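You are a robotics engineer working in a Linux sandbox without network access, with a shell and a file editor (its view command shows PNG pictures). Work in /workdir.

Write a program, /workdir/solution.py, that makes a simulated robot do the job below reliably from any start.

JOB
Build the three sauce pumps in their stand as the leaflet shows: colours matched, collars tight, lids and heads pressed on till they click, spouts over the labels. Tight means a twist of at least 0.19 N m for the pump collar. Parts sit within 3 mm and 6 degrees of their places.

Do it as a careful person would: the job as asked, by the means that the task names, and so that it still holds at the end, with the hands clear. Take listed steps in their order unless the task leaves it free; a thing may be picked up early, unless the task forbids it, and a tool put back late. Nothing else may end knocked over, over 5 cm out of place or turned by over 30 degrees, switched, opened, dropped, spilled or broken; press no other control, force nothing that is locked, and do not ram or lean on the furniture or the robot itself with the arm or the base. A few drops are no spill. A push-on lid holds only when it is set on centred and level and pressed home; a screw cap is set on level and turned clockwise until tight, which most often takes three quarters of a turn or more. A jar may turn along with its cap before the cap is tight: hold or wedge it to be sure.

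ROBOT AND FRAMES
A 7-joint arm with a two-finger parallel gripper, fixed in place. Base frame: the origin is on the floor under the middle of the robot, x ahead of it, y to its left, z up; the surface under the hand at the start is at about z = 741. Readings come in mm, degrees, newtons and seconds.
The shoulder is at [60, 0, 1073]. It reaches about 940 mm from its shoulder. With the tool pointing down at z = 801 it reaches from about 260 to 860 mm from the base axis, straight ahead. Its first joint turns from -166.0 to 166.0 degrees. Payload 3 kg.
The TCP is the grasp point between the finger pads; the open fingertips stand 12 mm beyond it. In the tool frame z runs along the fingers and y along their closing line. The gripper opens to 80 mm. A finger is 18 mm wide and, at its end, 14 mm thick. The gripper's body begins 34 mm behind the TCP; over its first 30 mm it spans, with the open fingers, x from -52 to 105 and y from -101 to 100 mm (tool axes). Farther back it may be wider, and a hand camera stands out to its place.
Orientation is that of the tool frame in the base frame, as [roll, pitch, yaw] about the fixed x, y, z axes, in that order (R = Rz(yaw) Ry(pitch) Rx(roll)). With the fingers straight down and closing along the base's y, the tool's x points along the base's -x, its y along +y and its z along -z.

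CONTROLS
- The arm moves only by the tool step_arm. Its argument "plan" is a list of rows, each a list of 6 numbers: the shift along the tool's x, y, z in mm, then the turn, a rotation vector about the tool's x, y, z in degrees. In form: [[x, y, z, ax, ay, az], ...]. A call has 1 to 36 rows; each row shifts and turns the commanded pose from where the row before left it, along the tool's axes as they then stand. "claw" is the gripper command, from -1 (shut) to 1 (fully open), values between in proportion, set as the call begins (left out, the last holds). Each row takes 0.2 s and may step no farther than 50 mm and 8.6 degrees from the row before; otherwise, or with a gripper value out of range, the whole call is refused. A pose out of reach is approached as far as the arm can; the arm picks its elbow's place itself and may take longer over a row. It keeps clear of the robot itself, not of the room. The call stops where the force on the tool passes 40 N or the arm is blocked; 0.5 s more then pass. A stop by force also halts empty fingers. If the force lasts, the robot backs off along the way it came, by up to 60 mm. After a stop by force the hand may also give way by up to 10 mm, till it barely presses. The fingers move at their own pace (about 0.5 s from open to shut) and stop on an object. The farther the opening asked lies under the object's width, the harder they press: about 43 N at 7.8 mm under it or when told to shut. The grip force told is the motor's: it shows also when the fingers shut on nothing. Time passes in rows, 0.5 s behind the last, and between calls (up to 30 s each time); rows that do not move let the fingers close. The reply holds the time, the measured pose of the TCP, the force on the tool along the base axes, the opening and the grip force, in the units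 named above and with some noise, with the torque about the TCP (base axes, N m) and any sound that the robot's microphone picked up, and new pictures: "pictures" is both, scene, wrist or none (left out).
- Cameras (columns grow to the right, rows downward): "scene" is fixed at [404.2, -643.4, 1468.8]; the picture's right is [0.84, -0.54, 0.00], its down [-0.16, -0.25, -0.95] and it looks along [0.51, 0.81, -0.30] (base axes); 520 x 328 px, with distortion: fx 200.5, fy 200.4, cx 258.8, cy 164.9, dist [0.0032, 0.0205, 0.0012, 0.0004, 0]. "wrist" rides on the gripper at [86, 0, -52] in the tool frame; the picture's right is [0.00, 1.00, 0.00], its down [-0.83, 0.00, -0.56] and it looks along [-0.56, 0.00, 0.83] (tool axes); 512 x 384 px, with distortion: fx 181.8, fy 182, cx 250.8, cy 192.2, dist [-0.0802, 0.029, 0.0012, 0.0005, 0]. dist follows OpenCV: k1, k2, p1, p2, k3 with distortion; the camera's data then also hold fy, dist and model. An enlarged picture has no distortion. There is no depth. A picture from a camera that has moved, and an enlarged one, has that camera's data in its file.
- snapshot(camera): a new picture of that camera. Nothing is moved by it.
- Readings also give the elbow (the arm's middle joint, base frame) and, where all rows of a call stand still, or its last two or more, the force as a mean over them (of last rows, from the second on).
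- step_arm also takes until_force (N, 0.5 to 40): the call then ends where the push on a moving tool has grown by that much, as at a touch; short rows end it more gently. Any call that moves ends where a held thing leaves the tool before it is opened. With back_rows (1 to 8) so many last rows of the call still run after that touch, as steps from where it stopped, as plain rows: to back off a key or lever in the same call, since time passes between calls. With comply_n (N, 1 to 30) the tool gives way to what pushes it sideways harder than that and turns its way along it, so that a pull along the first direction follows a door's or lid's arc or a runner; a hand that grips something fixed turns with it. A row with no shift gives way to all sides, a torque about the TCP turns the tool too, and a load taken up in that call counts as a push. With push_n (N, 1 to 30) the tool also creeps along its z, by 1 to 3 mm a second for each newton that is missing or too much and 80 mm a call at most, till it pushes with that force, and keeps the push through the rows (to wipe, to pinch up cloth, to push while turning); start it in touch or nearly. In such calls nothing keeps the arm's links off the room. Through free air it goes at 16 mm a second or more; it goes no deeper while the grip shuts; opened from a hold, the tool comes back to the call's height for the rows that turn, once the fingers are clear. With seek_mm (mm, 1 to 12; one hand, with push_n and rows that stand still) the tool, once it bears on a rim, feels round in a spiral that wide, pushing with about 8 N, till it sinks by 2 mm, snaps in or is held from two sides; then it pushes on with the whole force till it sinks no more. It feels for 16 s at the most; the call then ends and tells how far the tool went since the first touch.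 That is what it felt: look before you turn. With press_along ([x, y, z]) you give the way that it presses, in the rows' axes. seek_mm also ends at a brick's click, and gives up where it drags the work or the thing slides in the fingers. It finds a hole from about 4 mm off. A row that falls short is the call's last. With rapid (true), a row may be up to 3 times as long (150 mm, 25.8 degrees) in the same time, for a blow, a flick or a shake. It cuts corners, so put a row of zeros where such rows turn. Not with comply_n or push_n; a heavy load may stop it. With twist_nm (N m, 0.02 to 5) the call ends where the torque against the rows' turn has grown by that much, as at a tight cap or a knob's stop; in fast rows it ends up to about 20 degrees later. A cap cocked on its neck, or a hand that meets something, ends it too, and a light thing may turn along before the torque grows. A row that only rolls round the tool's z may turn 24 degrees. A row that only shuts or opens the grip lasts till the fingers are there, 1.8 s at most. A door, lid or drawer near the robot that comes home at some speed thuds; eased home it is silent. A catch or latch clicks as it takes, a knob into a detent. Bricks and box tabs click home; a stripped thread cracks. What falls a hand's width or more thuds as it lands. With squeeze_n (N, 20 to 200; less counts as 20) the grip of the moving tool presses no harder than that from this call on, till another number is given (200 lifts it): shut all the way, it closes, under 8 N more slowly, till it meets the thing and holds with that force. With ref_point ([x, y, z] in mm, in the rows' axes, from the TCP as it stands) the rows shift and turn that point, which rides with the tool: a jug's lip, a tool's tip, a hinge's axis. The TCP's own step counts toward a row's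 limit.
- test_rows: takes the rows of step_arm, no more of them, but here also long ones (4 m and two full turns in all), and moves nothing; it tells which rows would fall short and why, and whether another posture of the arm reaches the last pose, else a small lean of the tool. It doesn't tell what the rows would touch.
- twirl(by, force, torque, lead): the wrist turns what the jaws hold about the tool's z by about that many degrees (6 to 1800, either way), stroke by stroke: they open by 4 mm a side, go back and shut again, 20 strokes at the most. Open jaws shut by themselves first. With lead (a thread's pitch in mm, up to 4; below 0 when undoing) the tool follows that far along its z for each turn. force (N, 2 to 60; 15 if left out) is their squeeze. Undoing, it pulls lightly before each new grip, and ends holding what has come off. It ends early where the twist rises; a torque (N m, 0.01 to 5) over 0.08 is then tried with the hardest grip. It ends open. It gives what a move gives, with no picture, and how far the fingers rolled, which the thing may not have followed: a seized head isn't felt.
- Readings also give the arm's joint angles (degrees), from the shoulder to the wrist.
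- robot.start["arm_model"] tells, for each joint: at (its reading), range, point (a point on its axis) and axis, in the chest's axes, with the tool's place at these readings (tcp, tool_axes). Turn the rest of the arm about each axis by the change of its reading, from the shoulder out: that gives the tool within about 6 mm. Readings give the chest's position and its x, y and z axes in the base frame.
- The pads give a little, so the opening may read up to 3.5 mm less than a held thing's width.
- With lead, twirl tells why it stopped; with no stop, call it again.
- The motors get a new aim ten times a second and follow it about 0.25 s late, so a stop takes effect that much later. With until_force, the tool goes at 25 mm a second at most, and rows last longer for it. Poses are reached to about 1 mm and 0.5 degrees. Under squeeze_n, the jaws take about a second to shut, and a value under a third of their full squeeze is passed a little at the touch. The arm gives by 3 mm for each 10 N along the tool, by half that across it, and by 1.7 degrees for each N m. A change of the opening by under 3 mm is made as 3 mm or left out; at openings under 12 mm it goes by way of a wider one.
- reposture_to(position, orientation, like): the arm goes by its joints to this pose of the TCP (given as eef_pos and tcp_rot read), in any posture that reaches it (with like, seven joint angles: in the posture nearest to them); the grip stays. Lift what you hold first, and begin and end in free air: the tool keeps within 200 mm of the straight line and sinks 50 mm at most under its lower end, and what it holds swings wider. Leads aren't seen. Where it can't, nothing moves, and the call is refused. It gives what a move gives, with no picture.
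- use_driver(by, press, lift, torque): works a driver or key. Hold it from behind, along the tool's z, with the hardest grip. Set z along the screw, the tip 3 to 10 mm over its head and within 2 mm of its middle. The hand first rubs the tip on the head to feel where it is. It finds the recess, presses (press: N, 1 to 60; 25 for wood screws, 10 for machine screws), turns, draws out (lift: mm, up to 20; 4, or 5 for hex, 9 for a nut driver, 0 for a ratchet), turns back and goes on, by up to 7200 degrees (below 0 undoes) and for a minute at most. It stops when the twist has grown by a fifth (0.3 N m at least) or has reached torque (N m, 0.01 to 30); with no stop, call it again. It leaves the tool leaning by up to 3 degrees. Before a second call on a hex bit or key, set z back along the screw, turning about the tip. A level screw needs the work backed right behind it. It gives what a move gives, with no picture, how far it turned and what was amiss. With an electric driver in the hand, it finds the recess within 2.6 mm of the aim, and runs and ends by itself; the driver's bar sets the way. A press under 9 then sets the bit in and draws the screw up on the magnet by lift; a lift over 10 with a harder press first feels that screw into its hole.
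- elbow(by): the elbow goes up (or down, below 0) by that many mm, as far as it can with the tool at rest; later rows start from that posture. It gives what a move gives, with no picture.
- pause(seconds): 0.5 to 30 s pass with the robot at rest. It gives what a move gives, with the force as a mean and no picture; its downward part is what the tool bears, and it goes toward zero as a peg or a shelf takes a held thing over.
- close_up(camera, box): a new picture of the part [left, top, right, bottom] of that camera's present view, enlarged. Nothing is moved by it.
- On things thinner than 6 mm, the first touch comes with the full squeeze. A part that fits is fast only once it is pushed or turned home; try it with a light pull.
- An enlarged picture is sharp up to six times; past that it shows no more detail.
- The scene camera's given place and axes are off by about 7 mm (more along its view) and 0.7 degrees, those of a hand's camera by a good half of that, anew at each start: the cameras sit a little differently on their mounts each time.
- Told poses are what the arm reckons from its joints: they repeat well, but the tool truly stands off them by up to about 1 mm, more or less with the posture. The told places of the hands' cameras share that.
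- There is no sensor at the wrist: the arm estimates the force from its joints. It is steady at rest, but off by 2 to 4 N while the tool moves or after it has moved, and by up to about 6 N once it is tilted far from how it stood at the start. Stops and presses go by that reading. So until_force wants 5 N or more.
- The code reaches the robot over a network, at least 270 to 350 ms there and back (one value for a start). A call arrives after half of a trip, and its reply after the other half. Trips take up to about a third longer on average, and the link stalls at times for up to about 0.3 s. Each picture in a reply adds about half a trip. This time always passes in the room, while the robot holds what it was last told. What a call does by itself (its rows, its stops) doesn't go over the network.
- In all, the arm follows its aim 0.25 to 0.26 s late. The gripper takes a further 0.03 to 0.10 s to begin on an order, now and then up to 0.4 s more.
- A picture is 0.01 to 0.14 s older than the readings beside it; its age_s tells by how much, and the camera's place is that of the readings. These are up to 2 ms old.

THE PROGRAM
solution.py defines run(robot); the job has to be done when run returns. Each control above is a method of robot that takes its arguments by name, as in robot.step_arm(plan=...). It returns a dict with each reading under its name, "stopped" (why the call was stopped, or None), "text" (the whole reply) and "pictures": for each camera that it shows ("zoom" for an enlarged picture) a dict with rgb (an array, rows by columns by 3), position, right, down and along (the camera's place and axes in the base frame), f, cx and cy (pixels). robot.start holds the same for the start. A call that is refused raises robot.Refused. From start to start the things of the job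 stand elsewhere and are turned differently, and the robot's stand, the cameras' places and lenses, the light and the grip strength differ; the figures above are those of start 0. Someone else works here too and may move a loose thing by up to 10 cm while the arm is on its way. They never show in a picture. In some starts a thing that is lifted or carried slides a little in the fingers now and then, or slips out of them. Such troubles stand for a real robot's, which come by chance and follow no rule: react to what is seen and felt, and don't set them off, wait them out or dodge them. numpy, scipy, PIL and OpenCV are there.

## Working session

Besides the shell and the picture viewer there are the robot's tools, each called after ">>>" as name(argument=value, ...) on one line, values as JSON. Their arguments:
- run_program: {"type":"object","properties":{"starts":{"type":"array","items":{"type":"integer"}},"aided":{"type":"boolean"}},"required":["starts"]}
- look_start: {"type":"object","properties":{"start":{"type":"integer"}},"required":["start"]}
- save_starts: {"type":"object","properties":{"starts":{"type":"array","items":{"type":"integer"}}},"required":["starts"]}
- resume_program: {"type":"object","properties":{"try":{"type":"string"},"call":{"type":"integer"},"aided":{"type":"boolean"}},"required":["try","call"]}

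Start 0 reads:
clock: 0.0
eef_pos: [387.2, 404.1, 1023.9]
tcp_rot: [180.0, 0.0, 180.0]
ft_force: [0.0, 0.0, 0.0]
ft_torque: [0.0, 0.0, 0.0]
finger_gap: 80.0
gripper_force: 0.1
joint angles: [50.5, -1.6, 0.4, 127.8, 0.0, 53.8, 51.0]
elbow: [105.8, 57.2, 1391.0]
chest position: [-0.2, -0.0, 1072.9]
chest axes: [[1.0, -0.0001, 0.0], [0.0001, 1.0, 0.0], [0.0, 0.0, 1.0]]
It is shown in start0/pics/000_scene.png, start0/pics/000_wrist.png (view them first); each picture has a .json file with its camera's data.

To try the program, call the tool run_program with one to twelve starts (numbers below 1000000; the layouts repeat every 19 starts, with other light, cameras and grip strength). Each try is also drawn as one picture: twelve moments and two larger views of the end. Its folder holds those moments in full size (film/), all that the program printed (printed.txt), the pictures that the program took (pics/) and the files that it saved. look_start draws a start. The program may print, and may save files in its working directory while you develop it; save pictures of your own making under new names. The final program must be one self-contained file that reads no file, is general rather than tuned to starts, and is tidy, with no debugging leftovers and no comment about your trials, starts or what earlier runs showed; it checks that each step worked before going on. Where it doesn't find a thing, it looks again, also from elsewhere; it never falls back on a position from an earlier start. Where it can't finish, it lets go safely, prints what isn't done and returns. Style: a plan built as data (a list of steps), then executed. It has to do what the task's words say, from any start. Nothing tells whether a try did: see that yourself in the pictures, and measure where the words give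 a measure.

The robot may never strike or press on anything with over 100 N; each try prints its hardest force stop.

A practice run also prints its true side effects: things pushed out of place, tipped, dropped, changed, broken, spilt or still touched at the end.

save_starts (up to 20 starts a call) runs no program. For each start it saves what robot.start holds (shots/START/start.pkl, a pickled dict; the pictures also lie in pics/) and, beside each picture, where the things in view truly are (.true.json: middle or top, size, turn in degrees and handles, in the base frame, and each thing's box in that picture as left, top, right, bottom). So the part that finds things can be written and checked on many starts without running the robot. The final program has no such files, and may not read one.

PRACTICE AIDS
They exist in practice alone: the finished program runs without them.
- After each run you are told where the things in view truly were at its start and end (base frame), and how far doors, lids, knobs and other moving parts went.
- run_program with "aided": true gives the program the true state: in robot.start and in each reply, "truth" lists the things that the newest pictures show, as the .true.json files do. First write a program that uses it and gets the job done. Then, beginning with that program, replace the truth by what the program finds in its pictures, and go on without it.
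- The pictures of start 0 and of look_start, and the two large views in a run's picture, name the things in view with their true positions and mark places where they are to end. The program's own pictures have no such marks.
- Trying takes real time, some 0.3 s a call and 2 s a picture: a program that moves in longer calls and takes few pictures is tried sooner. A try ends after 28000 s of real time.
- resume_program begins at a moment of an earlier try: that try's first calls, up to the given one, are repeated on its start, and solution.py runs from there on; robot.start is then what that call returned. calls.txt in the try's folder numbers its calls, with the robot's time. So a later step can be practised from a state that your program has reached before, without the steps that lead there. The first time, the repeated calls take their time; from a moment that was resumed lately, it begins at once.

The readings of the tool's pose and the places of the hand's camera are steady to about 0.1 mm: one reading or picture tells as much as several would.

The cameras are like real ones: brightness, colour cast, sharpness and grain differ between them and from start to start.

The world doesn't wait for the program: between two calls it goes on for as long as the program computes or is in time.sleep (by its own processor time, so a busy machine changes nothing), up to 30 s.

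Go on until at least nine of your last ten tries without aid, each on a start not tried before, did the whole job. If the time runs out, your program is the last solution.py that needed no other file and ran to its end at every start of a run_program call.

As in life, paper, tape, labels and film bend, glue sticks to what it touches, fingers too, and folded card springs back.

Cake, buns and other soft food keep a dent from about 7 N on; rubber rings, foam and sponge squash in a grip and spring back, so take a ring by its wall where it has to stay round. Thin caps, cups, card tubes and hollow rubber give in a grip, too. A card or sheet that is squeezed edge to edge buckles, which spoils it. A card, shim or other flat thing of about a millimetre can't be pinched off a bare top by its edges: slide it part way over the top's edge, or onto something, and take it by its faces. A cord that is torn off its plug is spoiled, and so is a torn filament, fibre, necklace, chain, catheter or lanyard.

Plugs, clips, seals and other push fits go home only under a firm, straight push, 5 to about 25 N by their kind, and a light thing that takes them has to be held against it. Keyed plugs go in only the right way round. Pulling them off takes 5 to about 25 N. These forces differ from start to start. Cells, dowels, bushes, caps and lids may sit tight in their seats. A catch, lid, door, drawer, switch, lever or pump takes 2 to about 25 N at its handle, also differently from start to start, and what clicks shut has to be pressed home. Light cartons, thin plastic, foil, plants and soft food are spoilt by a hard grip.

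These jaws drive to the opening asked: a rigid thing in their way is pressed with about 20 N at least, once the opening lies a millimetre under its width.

```bash
cd /workdir && ls -laR . | head -50 && cat start0/pics/*.json; nproc; free -g; python3 -c "import cv2, scipy, numpy; print(cv2.__version__, scipy.__version__, numpy.__version__)"
```

```text
.:
total 16
drwxr-xr-x  4 agent agent 4096 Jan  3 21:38 .
drwxr-xr-x 22 root  root  4096 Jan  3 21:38 ..
drwxr-xr-x  2 agent agent 4096 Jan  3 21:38 pics
drwxr-xr-x  3 agent agent 4096 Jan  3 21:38 start0

./pics:
total 8
drwxr-xr-x 2 agent agent 4096 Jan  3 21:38 .
drwxr-xr-x 4 agent agent 4096 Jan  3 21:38 ..

./start0:
total 12
drwxr-xr-x 3 agent agent 4096 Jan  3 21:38 .
drwxr-xr-x 4 agent agent 4096 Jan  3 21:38 ..
drwxr-xr-x 2 agent agent 4096 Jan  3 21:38 pics

./start0/pics:
total 560
drwxr-xr-x 2 agent agent   4096 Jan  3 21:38 .
drwxr-xr-x 3 agent agent   4096 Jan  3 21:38 ..
-rw-r--r-- 1 agent agent    274 Jan  1  1970 000_scene.json
-rw-r--r-- 1 agent agent 243219 Jan  1  1970 000_scene.png
-rw-r--r-- 1 agent agent    268 Jan  1  1970 000_wrist.json
-rw-r--r-- 1 agent agent 310611 Jan  1  1970 000_wrist.png
{"position": [404.2, -643.4, 1468.8], "right": [0.8445, -0.5356, 0.0], "down": [-0.1603, -0.2528, -0.9542], "along": [0.5111, 0.8058, -0.2993], "f": 200.5, "cx": 258.8, "cy": 164.9, "fy": 200.4, "dist": [0.0032, 0.0205, 0.0012, 0.0004, 0], "model": "radial", "age_s": 0.092}{"position": [301.2, 402.7, 1075.3], "right": [-0.0012, 1.0, -0.0003], "down": [0.8272, 0.0011, 0.562], "along": [0.562, 0.0005, -0.8272], "f": 181.8, "cx": 250.8, "cy": 192.2, "fy": 182.0, "dist": [-0.0802, 0.029, 0.0012, 0.0005, 0], "model": "radial", "age_s": 0.04}2
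               total        used        free      shared  buff/cache   available
Mem:               3           0           3           0           0           3
Swap:              0           0           0
4.12.0 1.16.1 2.3.5
```

View /workdir/start0/pics/000_scene.png

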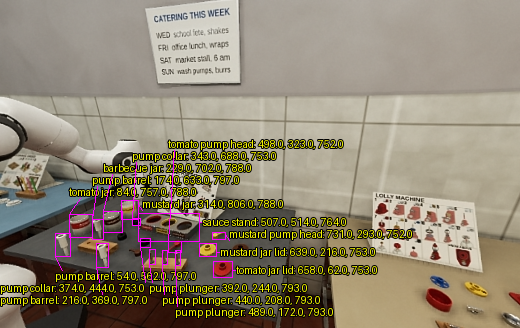

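View /workdir/start0/pics/000_wrist.png

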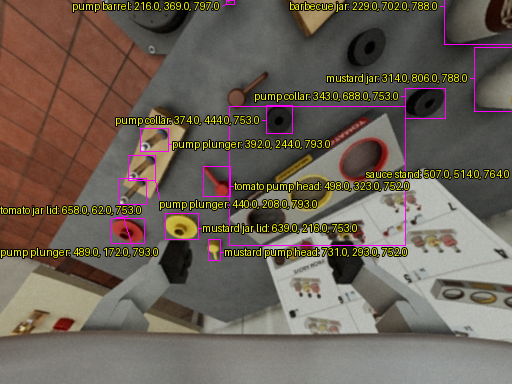

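>>> save_starts(starts=[0,1,2,3,4,5,6,7,8,9,10,11,12,13,14,15,16,17,18])

```text
shots/0: start.pkl, pics/000_scene.true.json, pics/000_wrist.true.json
shots/1: start.pkl, pics/000_scene.true.json, pics/000_wrist.true.json
shots/2: start.pkl, pics/000_scene.true.json, pics/000_wrist.true.json
shots/3: start.pkl, pics/000_scene.true.json, pics/000_wrist.true.json
shots/4: start.pkl, pics/000_scene.true.json, pics/000_wrist.true.json
shots/5: start.pkl, pics/000_scene.true.json, pics/000_wrist.true.json
shots/6: start.pkl, pics/000_scene.true.json, pics/000_wrist.true.json
shots/7: start.pkl, pics/000_scene.true.json, pics/000_wrist.true.json
shots/8: start.pkl, pics/000_scene.true.json, pics/000_wrist.true.json
shots/9: start.pkl, pics/000_scene.true.json, pics/000_wrist.true.json
shots/10: start.pkl, pics/000_scene.true.json, pics/000_wrist.true.json
shots/11: start.pkl, pics/000_scene.true.json, pics/000_wrist.true.json
shots/12: start.pkl, pics/000_scene.true.json, pics/000_wrist.true.json
shots/13: start.pkl, pics/000_scene.true.json, pics/000_wrist.true.json
shots/14: start.pkl, pics/000_scene.true.json, pics/000_wrist.true.json
shots/15: start.pkl, pics/000_scene.true.json, pics/000_wrist.true.json
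shots/16: start.pkl, pics/000_scene.true.json, pics/000_wrist.true.json
shots/17: start.pkl, pics/000_scene.true.json, pics/000_wrist.true.json
shots/18: start.pkl, pics/000_scene.true.json, pics/000_wrist.true.json
```

>>> look_start(start=1)

```text
clock: 0.0
eef_pos: [409.4, 260.7, 1054.6]
tcp_rot: [-180.0, 0.0, 179.9]
ft_force: [0.0, 0.0, 0.0]
ft_torque: [0.0, 0.0, 0.0]
finger_gap: 80.1
gripper_force: 0.1
joint angles: [34.9, -18.2, 1.8, 140.8, 0.7, 57.4, 36.3]
elbow: [42.1, -10.1, 1399.1]
chest position: [0.1, -0.0, 1073.1]
chest axes: [[1.0, -0.0001, 0.0], [0.0001, 1.0, 0.0], [0.0, 0.0, 1.0]]
pictures: runs/002_start1/pics/000_scene.png, runs/002_start1/pics/000_wrist.png
```

```bash
cd /workdir && ls shots/0 shots/0/pics; cat shots/0/pics/000_scene.true.json; echo; cat shots/0/pics/000_wrist.true.json; python3 -c "
import pickle
d=pickle.load(open('shots/0/start.pkl','rb'))
for k,v in d.items():
    if k=='pictures':
        for c,p in v.items():
            print(c,{a:(b if a!='rgb' else b.shape) for a,b in p.items()})
    else: print(k,v)
"
```

```text
shots/0:
pics
start.pkl

shots/0/pics:
000_scene.json
000_scene.png
000_scene.true.json
000_wrist.json
000_wrist.png
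000_wrist.true.json
{"time_s": 0.0, "things": [{"name": "sauce stand", "centre": [507.0, 514.0, 764.0], "size": [340.0, 112.0, 47.0], "yaw": -50.0, "tilt": 0, "foot_top_z": [741.0, 788.0], "box": [138, 213, 199, 241]}, {"name": "tomato jar", "centre": [84.0, 757.0, 788.0], "size": [76.0, 76.0, 95.0], "yaw": 56.0, "tilt": 0, "foot_top_z": [741.0, 836.0], "box": [69, 214, 92, 237]}, {"name": "pump barrel", "centre": [54.0, 562.0, 797.0], "size": [32.0, 32.0, 113.0], "yaw": 150.0, "tilt": 0, "foot_top_z": [741.0, 854.0], "box": [55, 233, 70, 256]}, {"name": "pump plunger", "centre": [392.0, 244.0, 793.0], "size": [17.0, 17.0, 93.0], "yaw": -37.0, "tilt": 0, "foot_top_z": [747.0, 840.0], "box": [149, 249, 155, 264]}, {"name": "mustard jar", "centre": [314.0, 806.0, 788.0], "size": [76.0, 76.0, 95.0], "yaw": 168.0, "tilt": 0, "foot_top_z": [741.0, 836.0], "box": [121, 200, 138, 219]}, {"name": "pump barrel", "centre": [174.0, 633.0, 797.0], "size": [32.0, 32.0, 113.0], "yaw": 91.0, "tilt": 0, "foot_top_z": [741.0, 854.0], "box": [92, 219, 103, 239]}, {"name": "pump plunger", "centre": [440.0, 208.0, 793.0], "size": [17.0, 17.0, 93.0], "yaw": -37.0, "tilt": 0, "foot_top_z": [747.0, 840.0], "box": [162, 250, 167, 264]}, {"name": "barbecue jar", "centre": [229.0, 702.0, 788.0], "size": [76.0, 76.0, 95.0], "yaw": -146.0, "tilt": 0, "foot_top_z": [741.0, 836.0], "box": [103, 211, 122, 232]}, {"name": "pump barrel", "centre": [216.0, 369.0, 797.0], "size": [32.0, 32.0, 113.0], "yaw": 142.0, "tilt": 0, "foot_top_z": [741.0, 854.0], "box": [96, 243, 108, 267]}, {"name": "pump plunger", "centre": [489.0, 172.0, 793.0], "size": [17.0, 17.0, 93.0], "yaw": -37.0, "tilt": 0, "foot_top_z": [747.0, 840.0], "box": [175, 250, 180, 265]}, {"name": "tomato jar lid", "centre": [658.0, 62.0, 753.0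], "size": [83.0, 83.0, 25.0], "yaw": 112.0, "tilt": 0, "foot_top_z": [741.0, 766.0], "box": [213, 261, 232, 277]}, {"name": "pump collar", "centre": [343.0, 688.0, 753.0], "size": [42.0, 42.0, 25.0], "yaw": -16.0, "tilt": 0, "foot_top_z": [741.0, 766.0], "box": [132, 218, 140, 225]}, {"name": "tomato pump head", "centre": [498.0, 323.0, 752.0], "size": [30.0, 76.0, 22.0], "yaw": -58.0, "tilt": 0, "foot_top_z": [741.0, 763.0], "box": [168, 241, 181, 252]}, {"name": "mustard jar lid", "centre": [639.0, 216.0, 753.0], "size": [83.0, 83.0, 25.0], "yaw": 149.0, "tilt": 0, "foot_top_z": [741.0, 766.0], "box": [199, 243, 216, 256]}, {"name": "pump collar", "centre": [374.0, 444.0, 753.0], "size": [42.0, 42.0, 25.0], "yaw": 47.0, "tilt": 0, "foot_top_z": [741.0, 766.0], "box": [140, 238, 150, 247]}, {"name": "mustard pump head", "centre": [731.0, 293.0, 752.0], "size": [30.0, 76.0, 22.0], "yaw": 92.0, "tilt": 0, "foot_top_z": [741.0, 763.0], "box": [212, 232, 225, 239]}]}
{"time_s": 0.0, "things": [{"name": "sauce stand", "centre": [507.0, 514.0, 764.0], "size": [340.0, 112.0, 47.0], "yaw": -50.0, "tilt": 0, "foot_top_z": [741.0, 788.0], "box": [229, 106, 405, 245]}, {"name": "tomato jar", "centre": [84.0, 757.0, 788.0], "size": [76.0, 76.0, 95.0], "yaw": 56.0, "tilt": 0, "foot_top_z": [741.0, 836.0]}, {"name": "pump barrel", "centre": [54.0, 562.0, 797.0], "size": [32.0, 32.0, 113.0], "yaw": 150.0, "tilt": 0, "foot_top_z": [741.0, 854.0]}, {"name": "pump plunger", "centre": [392.0, 244.0, 793.0], "size": [17.0, 17.0, 93.0], "yaw": -37.0, "tilt": 0, "foot_top_z": [747.0, 840.0], "box": [140, 128, 168, 151]}, {"name": "mustard jar", "centre": [314.0, 806.0, 788.0], "size": [76.0, 76.0, 95.0], "yaw": 168.0, "tilt": 0, "foot_top_z": [741.0, 836.0], "box": [474, 47, 526, 111]}, {"name":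 "pump barrel", "centre": [174.0, 633.0, 797.0], "size": [32.0, 32.0, 113.0], "yaw": 91.0, "tilt": 0, "foot_top_z": [741.0, 854.0]}, {"name": "pump plunger", "centre": [440.0, 208.0, 793.0], "size": [17.0, 17.0, 93.0], "yaw": -37.0, "tilt": 0, "foot_top_z": [747.0, 840.0], "box": [128, 155, 155, 180]}, {"name": "barbecue jar", "centre": [229.0, 702.0, 788.0], "size": [76.0, 76.0, 95.0], "yaw": -146.0, "tilt": 0, "foot_top_z": [741.0, 836.0], "box": [444, -27, 543, 44]}, {"name": "pump barrel", "centre": [216.0, 369.0, 797.0], "size": [32.0, 32.0, 113.0], "yaw": 142.0, "tilt": 0, "foot_top_z": [741.0, 854.0], "box": [226, 0, 234, 4]}, {"name": "pump plunger", "centre": [489.0, 172.0, 793.0], "size": [17.0, 17.0, 93.0], "yaw": -37.0, "tilt": 0, "foot_top_z": [747.0, 840.0], "box": [119, 178, 146, 204]}, {"name": "tomato jar lid", "centre": [658.0, 62.0, 753.0], "size": [83.0, 83.0, 25.0], "yaw": 112.0, "tilt": 0, "foot_top_z": [741.0, 766.0], "box": [111, 218, 144, 243]}, {"name": "pump collar", "centre": [343.0, 688.0, 753.0], "size": [42.0, 42.0, 25.0], "yaw": -16.0, "tilt": 0, "foot_top_z": [741.0, 766.0], "box": [405, 88, 445, 118]}, {"name": "tomato pump head", "centre": [498.0, 323.0, 752.0], "size": [30.0, 76.0, 22.0], "yaw": -58.0, "tilt": 0, "foot_top_z": [741.0, 763.0], "box": [203, 166, 230, 196]}, {"name": "mustard jar lid", "centre": [639.0, 216.0, 753.0], "size": [83.0, 83.0, 25.0], "yaw": 149.0, "tilt": 0, "foot_top_z": [741.0, 766.0], "box": [165, 213, 198, 239]}, {"name": "pump collar", "centre": [374.0, 444.0, 753.0], "size": [42.0, 42.0, 25.0], "yaw": 47.0, "tilt": 0, "foot_top_z": [741.0, 766.0], "box": [266, 105, 292, 133]}, {"name": "mustard pump head", "centre": [731.0, 293.0, 752.0], "size": [30.0, 76.0, 22.0], "yaw": 92.0, "tilt": 0, "foot_top_z":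 [741.0, 763.0], "box": [208, 239, 220, 260]}]}stopped None
text clock: 0.0
eef_pos: [387.2, 404.1, 1023.9]
tcp_rot: [180.0, 0.0, 180.0]
ft_force: [0.0, 0.0, 0.0]
ft_torque: [0.0, 0.0, 0.0]
finger_gap: 80.0
gripper_force: 0.1
joint angles: [50.5, -1.6, 0.4, 127.8, 0.0, 53.8, 51.0]
elbow: [105.8, 57.2, 1391.0]
chest position: [-0.2, -0.0, 1072.9]
chest axes: [[1.0, -0.0001, 0.0], [0.0001, 1.0, 0.0], [0.0, 0.0, 1.0]]
clock 0.0
eef_pos [387.2, 404.1, 1023.9]
tcp_rot [180.0, 0.0, 180.0]
ft_force [0.0, 0.0, 0.0]
ft_torque [0.0, 0.0, 0.0]
finger_gap 80.0
gripper_force 0.1
joint angles [50.5, -1.6, 0.4, 127.8, 0.0, 53.8, 51.0]
elbow [105.8, 57.2, 1391.0]
chest position [-0.2, -0.0, 1072.9]
chest axes [[1.0, -0.0001, 0.0], [0.0001, 1.0, 0.0], [0.0, 0.0, 1.0]]
scene {'position': array([ 404.2, -643.4, 1468.8]), 'right': array([ 0.8445, -0.5356,  0.    ]), 'down': array([-0.1603, -0.2528, -0.9542]), 'along': array([ 0.5111,  0.8058, -0.2993]), 'f': 200.5, 'cx': 258.8, 'cy': 164.9, 'fy': 200.4, 'dist': array([0.0032, 0.0205, 0.0012, 0.0004, 0.    ]), 'model': 'radial', 'age_s': 0.092, 'rgb': (328, 520, 3)}
wrist {'position': array([ 301.2,  402.7, 1075.3]), 'right': array([-1.2e-03,  1.0e+00, -3.0e-04]), 'down': array([0.8272, 0.0011, 0.562 ]), 'along': array([ 5.620e-01,  5.000e-04, -8.272e-01]), 'f': 181.8, 'cx': 250.8, 'cy': 192.2, 'fy': 182.0, 'dist': array([-0.0802,  0.029 ,  0.0012,  0.0005,  0.    ]), 'model': 'radial', 'age_s': 0.04, 'rgb': (384, 512, 3)}
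arm_model {'at': [50.54, -1.6, 0.45, 127.82, 0.01, 53.79, 50.95], 'range': [[-164.0, 164.0], [-99.0, 99.0], [-164.0, 164.0], [6.0, 174.0], [-164.0, 164.0], [-33.0, 179.0], [-209.0, 119.0]], 'point': [[60.0, 0.0, 0.0], [60.0, 0.0, 0.0], [54.4, -6.8, 315.9], [106.3, 57.2, 318.2], [332.0, 335.8, 157.9], [332.0, 335.8, 157.9], [387.4, 404.2, 50.8]], 'axis': [[0.0, 0.0, 1.0], [-0.772, 0.6356, 0.0], [-0.0178, -0.0216, 0.9996], [-0.777, 0.6295, -0.0002], [0.508, 0.6268, -0.5909], [-0.7769, 0.6296, 0.0], [-0.0001, -0.0002, -1.0]], 'slides': [False, False, False, False, False, False, False], 'tcp': [387.4, 404.1, -49.2], 'tool_axes': [[-1.0, -0.0004, 0.0001], [-0.0004, 1.0, -0.0002], [-0.0001, -0.0002, -1.0]]}
```

View /workdir/runs/002_start1/pics/000_scene.png

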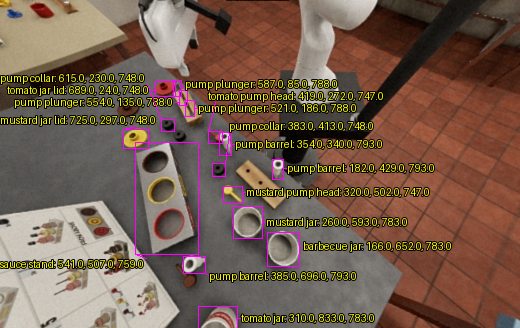

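View /workdir/runs/002_start1/pics/000_wrist.png

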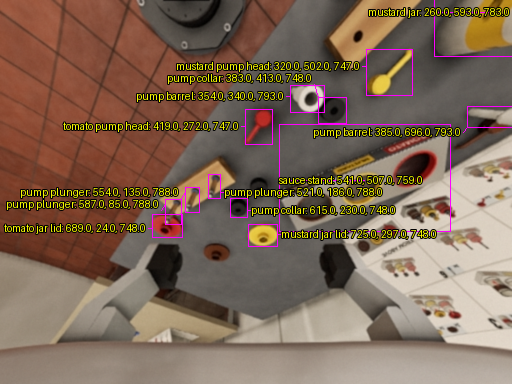

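```bash
cd /workdir && mkdir -p v && cat > mont.py <<'E'
import pickle,numpy as np,cv2,sys
for cam in ['scene','wrist']:
  for part,ss in enumerate([range(0,9),range(9,19)]):
    ims=[]
    for s in ss:
        d=pickle.load(open(f'shots/{s}/start.pkl','rb'))
        im=d['pictures'][cam]['rgb'][:,:,::-1].copy()
        cv2.putText(im,str(s),(5,20),0,0.7,(0,255,0),2)
        ims.append(im)
    while len(ims)%3: ims.append(ims[0]*0)
    cv2.imwrite(f'v/m_{cam}{part}.png',np.vstack([np.hstack(ims[i:i+3]) for i in range(0,len(ims),3)]))
E
python3 mont.py
python3 - <<'E'
import json,pickle
for s in range(19):
    d=pickle.load(open(f'/workdir/shots/{s}/start.pkl','rb'))
    T={}
    for c in ['scene','wrist']:
        for t in json.load(open(f'/workdir/shots/{s}/pics/000_{c}.true.json'))['things']:
            T[(t['name'],tuple(t['centre']))]=t
    print(s,d['eef_pos'],d['tcp_rot'],d['chest position'],d['pictures']['scene']['position'],len(T))
    sz={}
    for t in T.values():
        n=t['name'].split()[-1]
        sz.setdefault(n,set()).add((tuple(t['size']),t['tilt']))
        if n=='stand': st=t
    print('   ',st['centre'],st['yaw'],st['foot_top_z'],{k:[x[0] for x in v] for k,v in sz.items()})
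E
```

```text
0 [387.2, 404.1, 1023.9] [180.0, 0.0, 180.0] [-0.2, -0.0, 1072.9] [ 404.2 -643.4 1468.8] 16
    [507.0, 514.0, 764.0] -50.0 [741.0, 788.0] {'stand': [(340.0, 112.0, 47.0)], 'jar': [(76.0, 76.0, 95.0)], 'barrel': [(32.0, 32.0, 113.0)], 'plunger': [(17.0, 17.0, 93.0)], 'lid': [(83.0, 83.0, 25.0)], 'collar': [(42.0, 42.0, 25.0)], 'head': [(30.0, 76.0, 22.0)]}
1 [409.4, 260.7, 1054.6] [-180.0, 0.0, 179.9] [0.1, -0.0, 1073.1] [ 220.2  646.5 1298.8] 16
    [541.0, 507.0, 759.0] -63.0 [736.0, 783.0] {'stand': [(340.0, 112.0, 47.0)], 'jar': [(76.0, 76.0, 95.0)], 'barrel': [(32.0, 32.0, 113.0)], 'plunger': [(17.0, 17.0, 93.0)], 'lid': [(83.0, 83.0, 25.0)], 'collar': [(42.0, 42.0, 25.0)], 'head': [(30.0, 76.0, 22.0)]}
2 [111.2, 503.6, 1034.2] [-180.0, 0.0, -180.0] [-0.0, -0.1, 1073.0] [ 399.5  647.6 1460.8] 16
    [503.0, 525.0, 761.0] -53.0 [738.0, 785.0] {'stand': [(340.0, 112.0, 47.0)], 'jar': [(76.0, 76.0, 95.0)], 'barrel': [(32.0, 32.0, 113.0)], 'plunger': [(17.0, 17.0, 93.0)], 'lid': [(83.0, 83.0, 25.0)], 'collar': [(42.0, 42.0, 25.0)], 'head': [(30.0, 76.0, 22.0)]}
3 [380.8, -180.2, 1068.0] [-180.0, 0.1, 179.9] [0.0, 0.2, 1072.9] [  56.2  646.1 1312.1] 16
    [659.0, 140.0, 768.0] 80.0 [745.0, 792.0] {'stand': [(340.0, 112.0, 47.0)], 'jar': [(76.0, 76.0, 95.0)], 'barrel': [(32.0, 32.0, 113.0)], 'plunger': [(17.0, 17.0, 93.0)], 'lid': [(83.0, 83.0, 25.0)], 'collar': [(42.0, 42.0, 25.0)], 'head': [(30.0, 76.0, 22.0)]}
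4 [432.8, 219.5, 1067.2] [-180.0, 0.0, -180.0] [-0.1, -0.0, 1073.1] [ 399.5  646.7 1468.2] 16
    [340.0, 483.0, 768.0] -44.0 [745.0, 792.0] {'stand': [(340.0, 112.0, 47.0)], 'jar': [(76.0, 76.0, 95.0)], 'barrel': [(32.0, 32.0, 113.0)], 'plunger': [(17.0, 17.0, 93.0)], 'lid': [(83.0, 83.0, 25.0)], 'collar': [(42.0, 42.0, 25.0)], 'head': [(30.0, 76.0, 22.0)]}
5 [36.9, 491.8, 1083.2] [179.9, 0.0, -180.0] [-0.1, 0.1, 1073.1] [ 217.8  646.7 1464.5] 16
    [514.0, 469.0, 764.0] -52.0 [741.0, 788.0] {'stand': [(340.0, 112.0, 47.0)], 'jar': [(76.0, 76.0, 95.0)], 'barrel': [(32.0, 32.0, 113.0)], 'plunger': [(17.0, 17.0, 93.0)], 'lid': [(83.0, 83.0, 25.0)], 'collar': [(42.0, 42.0, 25.0)], 'head': [(30.0, 76.0, 22.0)]}
6 [397.5, 394.0, 1018.6] [180.0, 0.0, -180.0] [-0.0, 0.1, 1073.1] [  54.   500.1 1313.1] 16
    [384.0, 508.0, 773.0] -48.0 [749.0, 796.0] {'stand': [(340.0, 112.0, 47.0)], 'jar': [(76.0, 76.0, 95.0)], 'barrel': [(32.0, 32.0, 113.0)], 'plunger': [(17.0, 17.0, 93.0)], 'lid': [(83.0, 83.0, 25.0)], 'collar': [(42.0, 42.0, 25.0)], 'head': [(30.0, 76.0, 22.0)]}
7 [182.5, 459.6, 1044.6] [-180.0, 0.0, 180.0] [0.0, 0.2, 1073.0] [ 397.  648. 1302.] 16
    [506.0, 376.0, 762.0] -45.0 [739.0, 786.0] {'stand': [(340.0, 112.0, 47.0)], 'jar': [(76.0, 76.0, 95.0)], 'barrel': [(32.0, 32.0, 113.0)], 'plunger': [(17.0, 17.0, 93.0)], 'lid': [(83.0, 83.0, 25.0)], 'collar': [(42.0, 42.0, 25.0)], 'head': [(30.0, 76.0, 22.0)]}
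8 [462.6, 122.1, 1062.6] [-180.0, 0.0, 180.0] [0.1, -0.1, 1072.9] [  54.3  498.4 1472.7] 16
    [395.0, 496.0, 772.0] -39.0 [749.0, 796.0] {'stand': [(340.0, 112.0, 47.0)], 'jar': [(76.0, 76.0, 95.0)], 'barrel': [(32.0, 32.0, 113.0)], 'plunger': [(17.0, 17.0, 93.0)], 'lid': [(83.0, 83.0, 25.0)], 'collar': [(42.0, 42.0, 25.0)], 'head': [(30.0, 76.0, 22.0)]}
9 [66.7, 508.6, 1019.2] [180.0, 0.0, 180.0] [-0.1, -0.0, 1073.1] [ 400.4  648.  1462.2] 16
    [546.0, 441.0, 763.0] -51.0 [739.0, 786.0] {'stand': [(340.0, 112.0, 47.0)], 'jar': [(76.0, 76.0, 95.0)], 'barrel': [(32.0, 32.0, 113.0)], 'plunger': [(17.0, 17.0, 93.0)], 'lid': [(83.0, 83.0, 25.0)], 'collar': [(42.0, 42.0, 25.0)], 'head': [(30.0, 76.0, 22.0)]}
10 [409.0, 261.2, 1007.9] [-180.0, 0.0, -179.9] [0.2, -0.2, 1073.0] [  54.9 -497.1 1473. ] 16
    [583.0, 286.0, 772.0] -88.0 [748.0, 795.0] {'stand': [(340.0, 112.0, 47.0)], 'jar': [(76.0, 76.0, 95.0)], 'barrel': [(32.0, 32.0, 113.0)], 'plunger': [(17.0, 17.0, 93.0)], 'lid': [(83.0, 83.0, 25.0)], 'collar': [(42.0, 42.0, 25.0)], 'head': [(30.0, 76.0, 22.0)]}
11 [402.6, 112.4, 1089.9] [-180.0, -0.1, -180.0] [-0.0, 0.0, 1073.0] [ 219.3  644.3 1466.2] 16
    [486.0, 496.0, 770.0] -41.0 [746.0, 793.0] {'stand': [(340.0, 112.0, 47.0)], 'jar': [(76.0, 76.0, 95.0)], 'barrel': [(32.0, 32.0, 113.0)], 'plunger': [(17.0, 17.0, 93.0)], 'lid': [(83.0, 83.0, 25.0)], 'collar': [(42.0, 42.0, 25.0)], 'head': [(30.0, 76.0, 22.0)]}
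12 [162.3, 405.5, 1044.2] [-180.0, 0.0, 179.9] [0.0, 0.1, 1073.1] [ 398.5  648.1 1311.9] 16
    [517.0, 463.0, 773.0] -36.0 [750.0, 797.0] {'stand': [(340.0, 112.0, 47.0)], 'jar': [(76.0, 76.0, 95.0)], 'barrel': [(32.0, 32.0, 113.0)], 'plunger': [(17.0, 17.0, 93.0)], 'lid': [(83.0, 83.0, 25.0)], 'collar': [(42.0, 42.0, 25.0)], 'head': [(30.0, 76.0, 22.0)]}
13 [47.8, 464.7, 1002.1] [-180.0, 0.0, 180.0] [-0.0, 0.1, 1073.0] [ 219.8 -493.5 1458.6] 16
    [516.0, 563.0, 757.0] 125.0 [733.0, 780.0] {'stand': [(340.0, 112.0, 47.0)], 'jar': [(76.0, 76.0, 95.0)], 'barrel': [(32.0, 32.0, 113.0)], 'plunger': [(17.0, 17.0, 93.0)], 'lid': [(83.0, 83.0, 25.0)], 'collar': [(42.0, 42.0, 25.0)], 'head': [(30.0, 76.0, 22.0)]}
14 [132.2, 353.8, 1024.6] [-180.0, -0.1, 179.9] [0.0, 0.0, 1073.2] [ 400.7  647.2 1454.9] 16
    [493.0, 441.0, 755.0] -42.0 [732.0, 779.0] {'stand': [(340.0, 112.0, 47.0)], 'jar': [(76.0, 76.0, 95.0)], 'barrel': [(32.0, 32.0, 113.0)], 'plunger': [(17.0, 17.0, 93.0)], 'lid': [(83.0, 83.0, 25.0)], 'collar': [(42.0, 42.0, 25.0)], 'head': [(30.0, 76.0, 22.0)]}
15 [479.8, 71.8, 1066.1] [-179.7, -0.2, -179.6] [0.1, 0.1, 1073.1] [ 401.2  646.7 1463.5] 16
    [532.0, 488.0, 764.0] -48.0 [741.0, 788.0] {'stand': [(340.0, 112.0, 47.0)], 'jar': [(76.0, 76.0, 95.0)], 'barrel': [(32.0, 32.0, 113.0)], 'plunger': [(17.0, 17.0, 93.0)], 'lid': [(83.0, 83.0, 25.0)], 'collar': [(42.0, 42.0, 25.0)], 'head': [(30.0, 76.0, 22.0)]}
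16 [39.0, 525.9, 1001.9] [179.9, -0.1, 180.0] [0.1, -0.2, 1073.1] [  53.8  651.5 1456.4] 16
    [479.0, 500.0, 756.0] -50.0 [733.0, 780.0] {'stand': [(340.0, 112.0, 47.0)], 'jar': [(76.0, 76.0, 95.0)], 'barrel': [(32.0, 32.0, 113.0)], 'plunger': [(17.0, 17.0, 93.0)], 'lid': [(83.0, 83.0, 25.0)], 'collar': [(42.0, 42.0, 25.0)], 'head': [(30.0, 76.0, 22.0)]}
17 [498.5, 233.3, 1012.4] [-180.0, 0.1, -180.0] [0.0, 0.1, 1073.0] [ 399.  -494.3 1462.1] 16
    [203.0, 593.0, 761.0] -40.0 [737.0, 784.0] {'stand': [(340.0, 112.0, 47.0)], 'jar': [(76.0, 76.0, 95.0)], 'barrel': [(32.0, 32.0, 113.0)], 'plunger': [(17.0, 17.0, 93.0)], 'lid': [(83.0, 83.0, 25.0)], 'collar': [(42.0, 42.0, 25.0)], 'head': [(30.0, 76.0, 22.0)]}
18 [462.9, 146.6, 1010.1] [180.0, 0.0, -180.0] [0.1, -0.1, 1073.1] [ 222.8 -494.3 1303.3] 16
    [672.0, 104.0, 761.0] -80.0 [738.0, 785.0] {'stand': [(340.0, 112.0, 47.0)], 'jar': [(76.0, 76.0, 95.0)], 'barrel': [(32.0, 32.0, 113.0)], 'plunger': [(17.0, 17.0, 93.0)], 'lid': [(83.0, 83.0, 25.0)], 'collar': [(42.0, 42.0, 25.0)], 'head': [(30.0, 76.0, 22.0)]}
```

View /workdir/v/m_scene0.png

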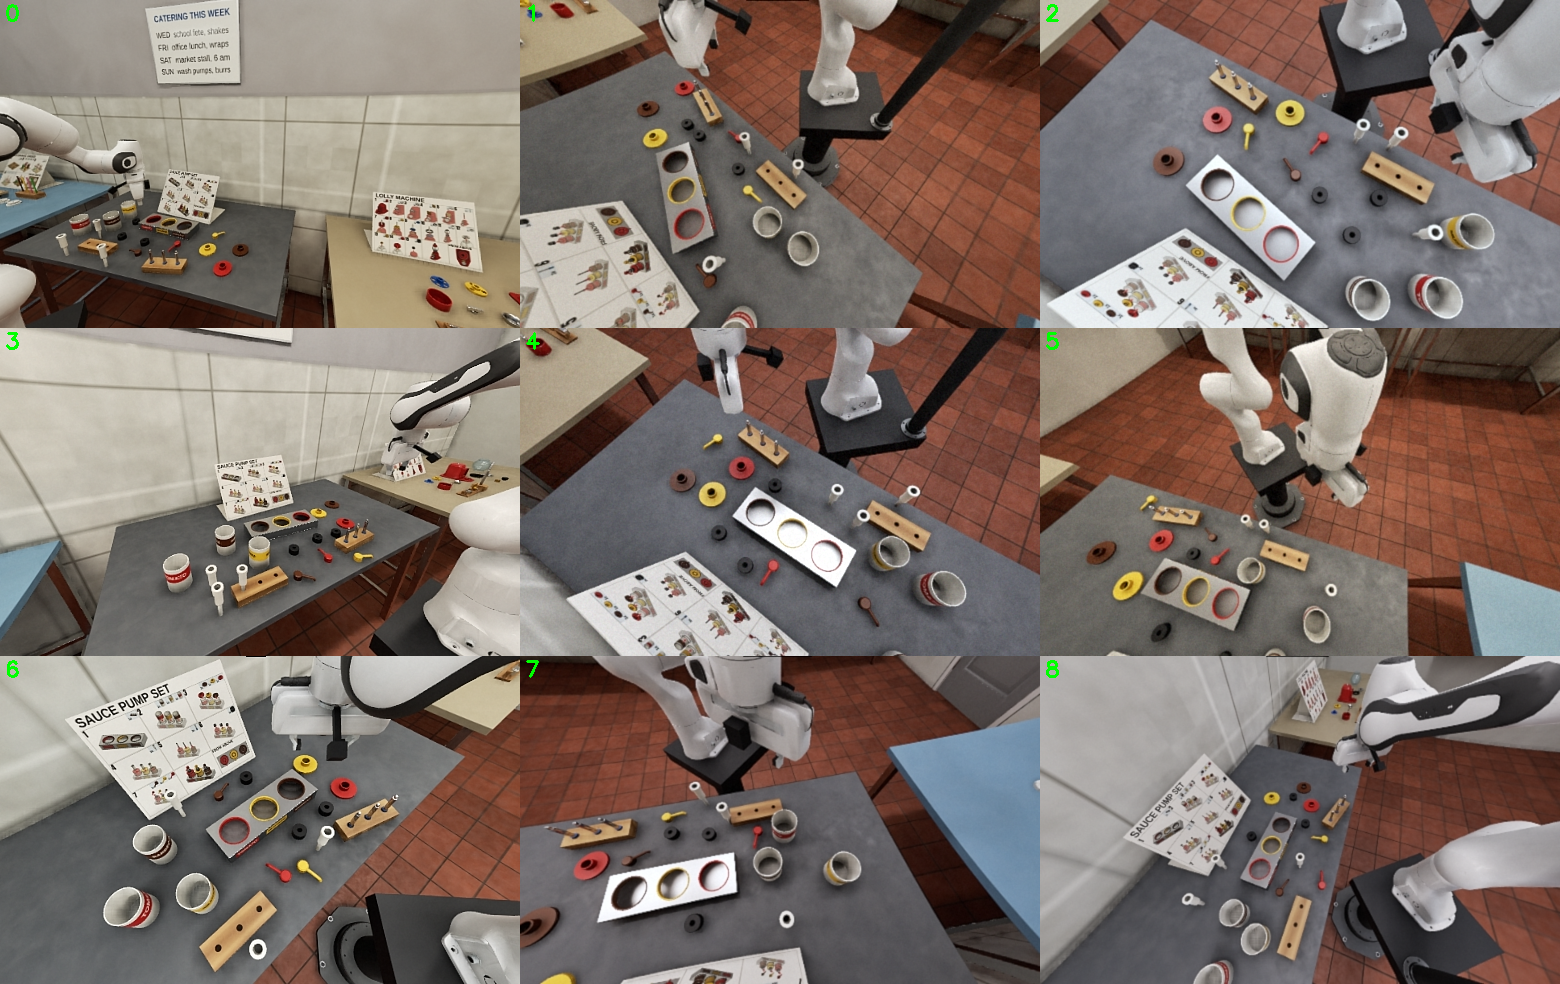

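View /workdir/v/m_scene1.png

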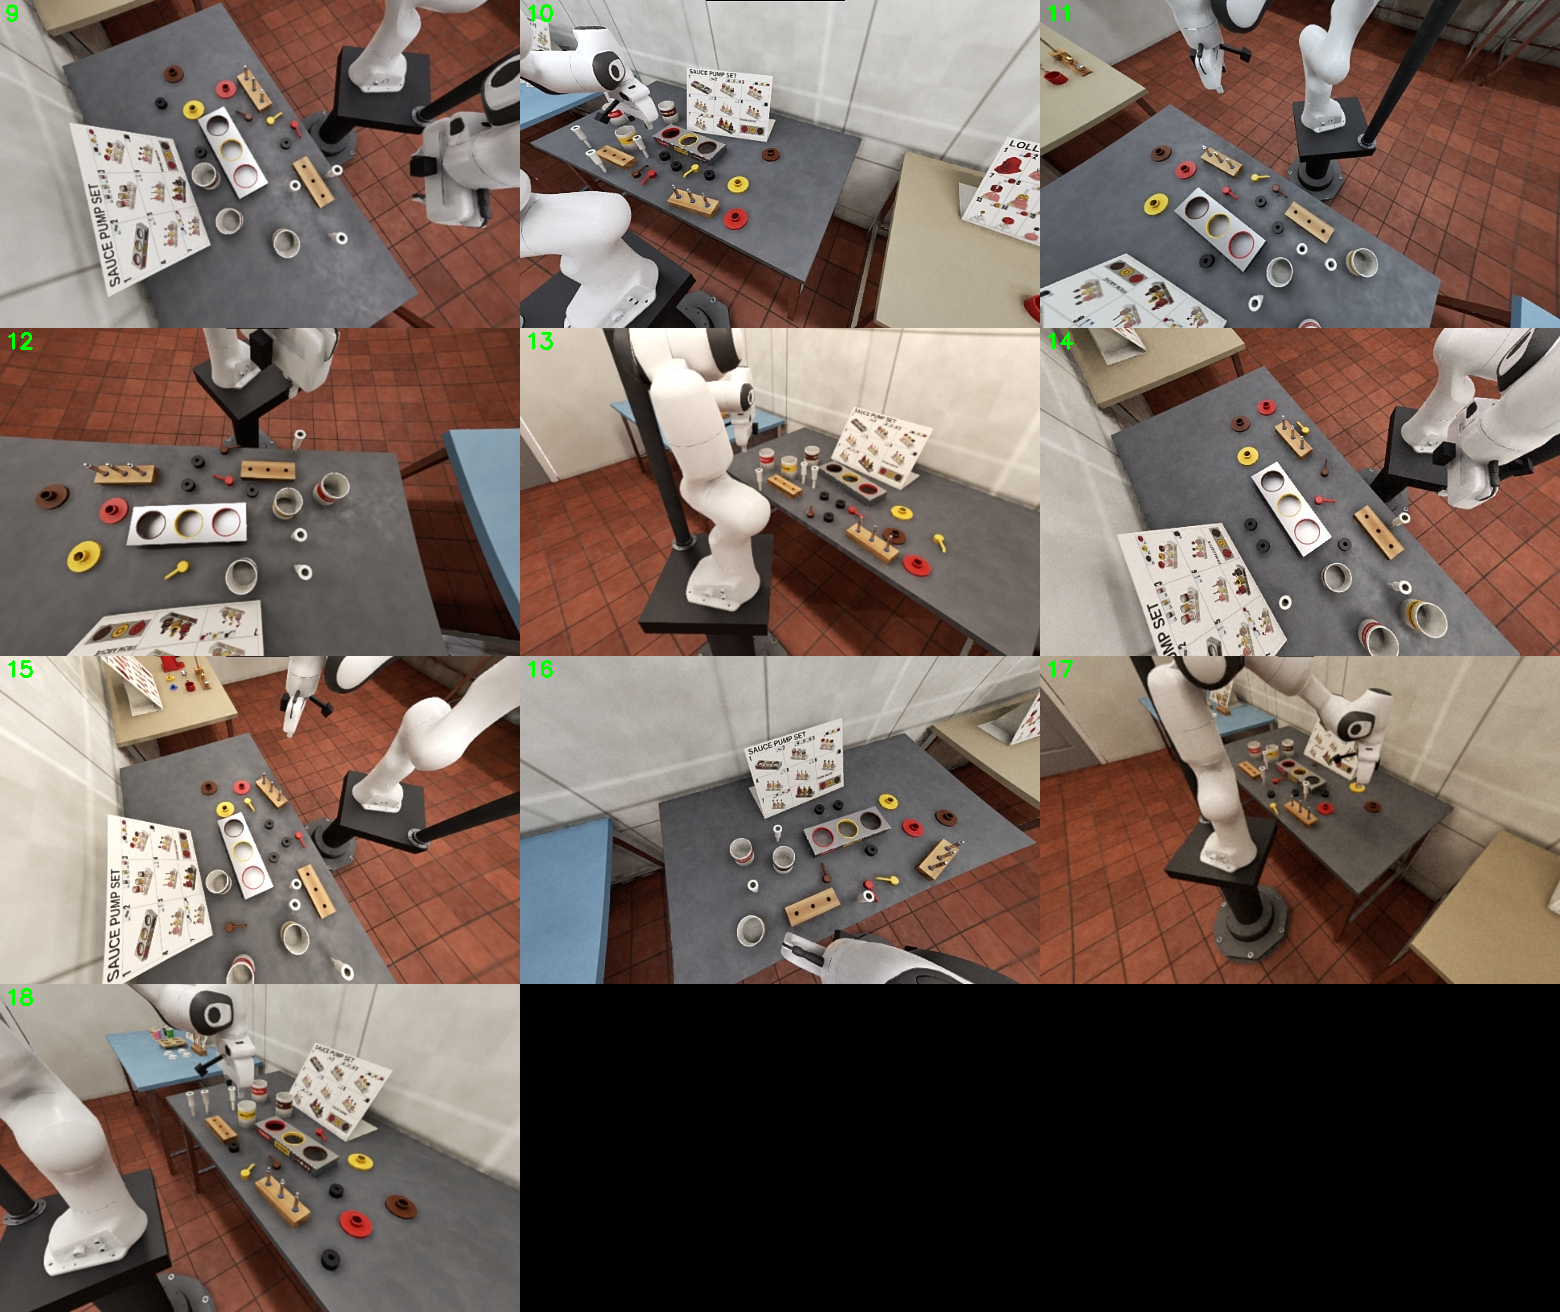

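```bash
cd /workdir && cat > solution.py <<'E'
import json
def run(robot):
    print(json.dumps(robot.start.get('truth')))
    r=robot.close_up(camera='scene',box=[60,0,265,165])
    print(r['text'], {k:v for k,v in r['pictures']['zoom'].items() if k!='rgb'}, r['pictures']['zoom']['rgb'].shape)
    for b in ([75,50,165,120],[135,20,225,90],[170,0,260,70],[100,90,190,160],[150,60,240,130],[185,50,270,120]):
        robot.close_up(camera='scene',box=b)
    r=robot.close_up(camera='wrist',box=[0,0,512,384])
    print(r['text'], {k:v for k,v in r['pictures']['zoom'].items() if k!='rgb'}, r['pictures']['zoom']['rgb'].shape)
E
```

```text
(no output)
```

>>> run_program(starts=[6], aided=true)

```text
start 6: the program ran to its end; ended at 4 s after 8 calls; force stops 0; side effects: none; picture: runs/003_start6/film.png
truly, at the start (base frame, mm): sauce stand middle [384.0, 508.0, 773.0], turned -48.0 degrees; tomato jar middle [101.0, 801.0, 797.0], turned 29.0 degrees; pump barrel middle [278.0, 353.0, 806.0], turned -178.0 degrees; pump plunger middle [342.0, 261.0, 802.0], turned -63.0 degrees; mustard jar middle [135.0, 658.0, 797.0], turned 179.0 degrees; pump barrel middle [379.0, 761.0, 806.0], turned -67.0 degrees; pump plunger middle [369.0, 207.0, 802.0], turned -63.0 degrees; barbecue jar middle [257.0, 792.0, 797.0], turned -20.0 degrees; pump barrel middle [32.0, 512.0, 806.0], turned 167.0 degrees; pump plunger middle [396.0, 154.0, 802.0], turned -63.0 degrees; tomato jar lid middle [493.0, 249.0, 762.0], turned 136.0 degrees; pump collar middle [524.0, 572.0, 762.0], turned 119.0 degrees; tomato pump head middle [207.0, 467.0, 760.0], turned 148.0 degrees; mustard jar lid middle [597.0, 367.0, 762.0], turned 128.0 degrees; pump collar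 middle [325.0, 405.0, 762.0], turned -67.0 degrees; mustard pump head middle [208.0, 383.0, 760.0], turned -38.0 degrees
truly, at the end (base frame, mm): sauce stand middle [384.0, 508.0, 773.0], turned -48.0 degrees; tomato jar middle [101.0, 801.0, 797.0], turned 29.0 degrees; pump barrel middle [278.0, 353.0, 806.0], turned -178.0 degrees; pump plunger middle [342.0, 261.0, 802.0], turned -63.0 degrees; mustard jar middle [135.0, 658.0, 797.0], turned 179.0 degrees; pump barrel middle [379.0, 761.0, 806.0], turned -67.0 degrees; pump plunger middle [369.0, 207.0, 802.0], turned -63.0 degrees; barbecue jar middle [257.0, 792.0, 797.0], turned -20.0 degrees; pump barrel middle [32.0, 512.0, 806.0], turned 167.0 degrees; pump plunger middle [396.0, 154.0, 802.0], turned -63.0 degrees; tomato jar lid middle [493.0, 249.0, 762.0], turned 136.0 degrees; pump collar middle [524.0, 572.0, 762.0], turned 119.0 degrees; tomato pump head middle [207.0, 467.0, 760.0], turned 148.0 degrees; mustard jar lid middle [597.0, 367.0, 762.0], turned 128.0 degrees; pump collar middle [325.0, 405.0, 762.0], turned -67.0 degrees; mustard pump head middle [208.0, 383.0, 760.0], turned -38.0 degrees
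yaw": -178.0, "tilt": 0, "foot_top_z": [750.0, 863.0]}, {"name": "pump plunger", "centre": [342.0, 261.0, 802.0], "size": [17.0, 17.0, 93.0], "yaw": -63.0, "tilt": 0, "foot_top_z": [755.0, 848.0]}, {"name": "mustard jar", "centre": [135.0, 658.0, 797.0], "size": [76.0, 76.0, 95.0], "yaw": 179.0, "tilt": 0, "foot_top_z": [749.0, 844.0]}, {"name": "pump barrel", "centre": [379.0, 761.0, 806.0], "size": [32.0, 32.0, 113.0], "yaw": -67.0, "tilt": 0, "foot_top_z": [750.0, 863.0]}, {"name": "pump plunger", "centre": [369.0, 207.0, 802.0], "size": [17.0, 17.0, 93.0], "yaw": -63.0, "tilt": 0, "foot_top_z": [755.0, 848.0]}, {"name": "barbecue jar", "centre": [257.0, 792.0, 797.0], "size": [76.0, 76.0, 95.0], "yaw": -20.0, "tilt": 0, "foot_top_z": [749.0, 844.0]}, {"name": "pump barrel", "centre": [32.0, 512.0, 806.0], "size": [32.0, 32.0, 113.0], "yaw": 167.0, "tilt": 0, "foot_top_z": [750.0, 863.0]}, {"name": "pump plunger", "centre": [396.0, 154.0, 802.0], "size": [17.0, 17.0, 93.0], "yaw": -63.0, "tilt": 0, "foot_top_z": [755.0, 848.0]}, {"name": "tomato jar lid", "centre": [493.0, 249.0, 762.0], "size": [83.0, 83.0, 25.0], "yaw": 136.0, "tilt": 0, "foot_top_z": [749.0, 774.0]}, {"name": "pump collar", "centre": [524.0, 572.0, 762.0], "size": [42.0, 42.0, 25.0], "yaw": 119.0, "tilt": 0, "foot_top_z": [749.0, 774.0]}, {"name": "tomato pump head", "centre": [207.0, 467.0, 760.0], "size": [30.0, 76.0, 22.0], "yaw": 148.0, "tilt": 0, "foot_top_z": [749.0, 771.0]}, {"name": "mustard jar lid", "centre": [597.0, 367.0, 762.0], "size": [83.0, 83.0, 25.0], "yaw": 128.0, "tilt": 0, "foot_top_z": [749.0, 774.0]}, {"name": "pump collar", "centre": [325.0, 405.0, 762.0], "size": [42.0, 42.0, 25.0], "yaw": -67.0, "tilt": 0, "foot_top_z": [749.0, 774.0]}, {"name": "mustard pump head", "centre":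 [208.0, 383.0, 760.0], "size": [30.0, 76.0, 22.0], "yaw": -38.0, "tilt": 0, "foot_top_z": [749.0, 771.0]}]
2.00 times; it has an f, cx and cy of its own {'position': array([  54. ,  500.1, 1313.1]), 'right': array([ 0.024 , -0.9997,  0.    ]), 'down': array([-0.8693, -0.0209, -0.4939]), 'along': array([ 0.4938,  0.0119, -0.8695]), 'f': 425.5, 'cx': 449.0, 'cy': 327.1, 'age_s': 0.082} (327, 520, 3)
0.95 times; it has an f, cx and cy of its own {'position': array([ 311.4,  392.5, 1070.3]), 'right': array([3.0e-04, 1.0e+00, 1.3e-03]), 'down': array([ 0.8262, -0.0011,  0.5633]), 'along': array([ 0.5633,  0.0009, -0.8262]), 'f': 172.0, 'cx': 254.4, 'cy': 192.9, 'age_s': 0.045} (384, 512, 3)
```

```bash
cd /workdir && ls runs/003_start6 runs/003_start6/pics; cat runs/003_start6/calls.txt; cat > grid.py <<'E'
import sys,cv2,numpy as np
out=sys.argv[1]; n=int(sys.argv[2]); sc=float(sys.argv[3]); fs=sys.argv[4:]
ims=[cv2.imread(f) for f in fs]
ims=[cv2.resize(i,None,fx=sc,fy=sc,interpolation=cv2.INTER_CUBIC if sc>1 else cv2.INTER_AREA) for i in ims]
H=max(i.shape[0] for i in ims);W=max(i.shape[1] for i in ims)
o=[]
for f,i in zip(fs,ims):
    c=np.zeros((H,W,3),np.uint8);c[:i.shape[0],:i.shape[1]]=i
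    cv2.putText(c,f.split('/')[-1][:-4],(3,12),0,0.45,(0,255,0),1);o.append(c)
while len(o)%n:o.append(o[0]*0)
cv2.imwrite(out,np.vstack([np.hstack(o[i:i+n]) for i in range(0,len(o),n)]))
E
python3 grid.py v/a.png 3 1.25 runs/003_start6/pics/00[1-7]*.png
```

```text
runs/003_start6:
calls.txt
film
film.png
pics
printed.txt
solution.py

runs/003_start6/pics:
000_scene.json
000_scene.png
000_wrist.json
000_wrist.png
001_zoom.json
001_zoom.png
002_zoom.json
002_zoom.png
003_zoom.json
003_zoom.png
004_zoom.json
004_zoom.png
005_zoom.json
005_zoom.png
006_zoom.json
006_zoom.png
007_zoom.json
007_zoom.png
008_zoom.json
008_zoom.png
1 0.2 s close_up
2 0.7 s close_up
3 1.1 s close_up
4 1.6 s close_up
5 2.1 s close_up
6 2.6 s close_up
7 3.1 s close_up
8 3.6 s close_up
```

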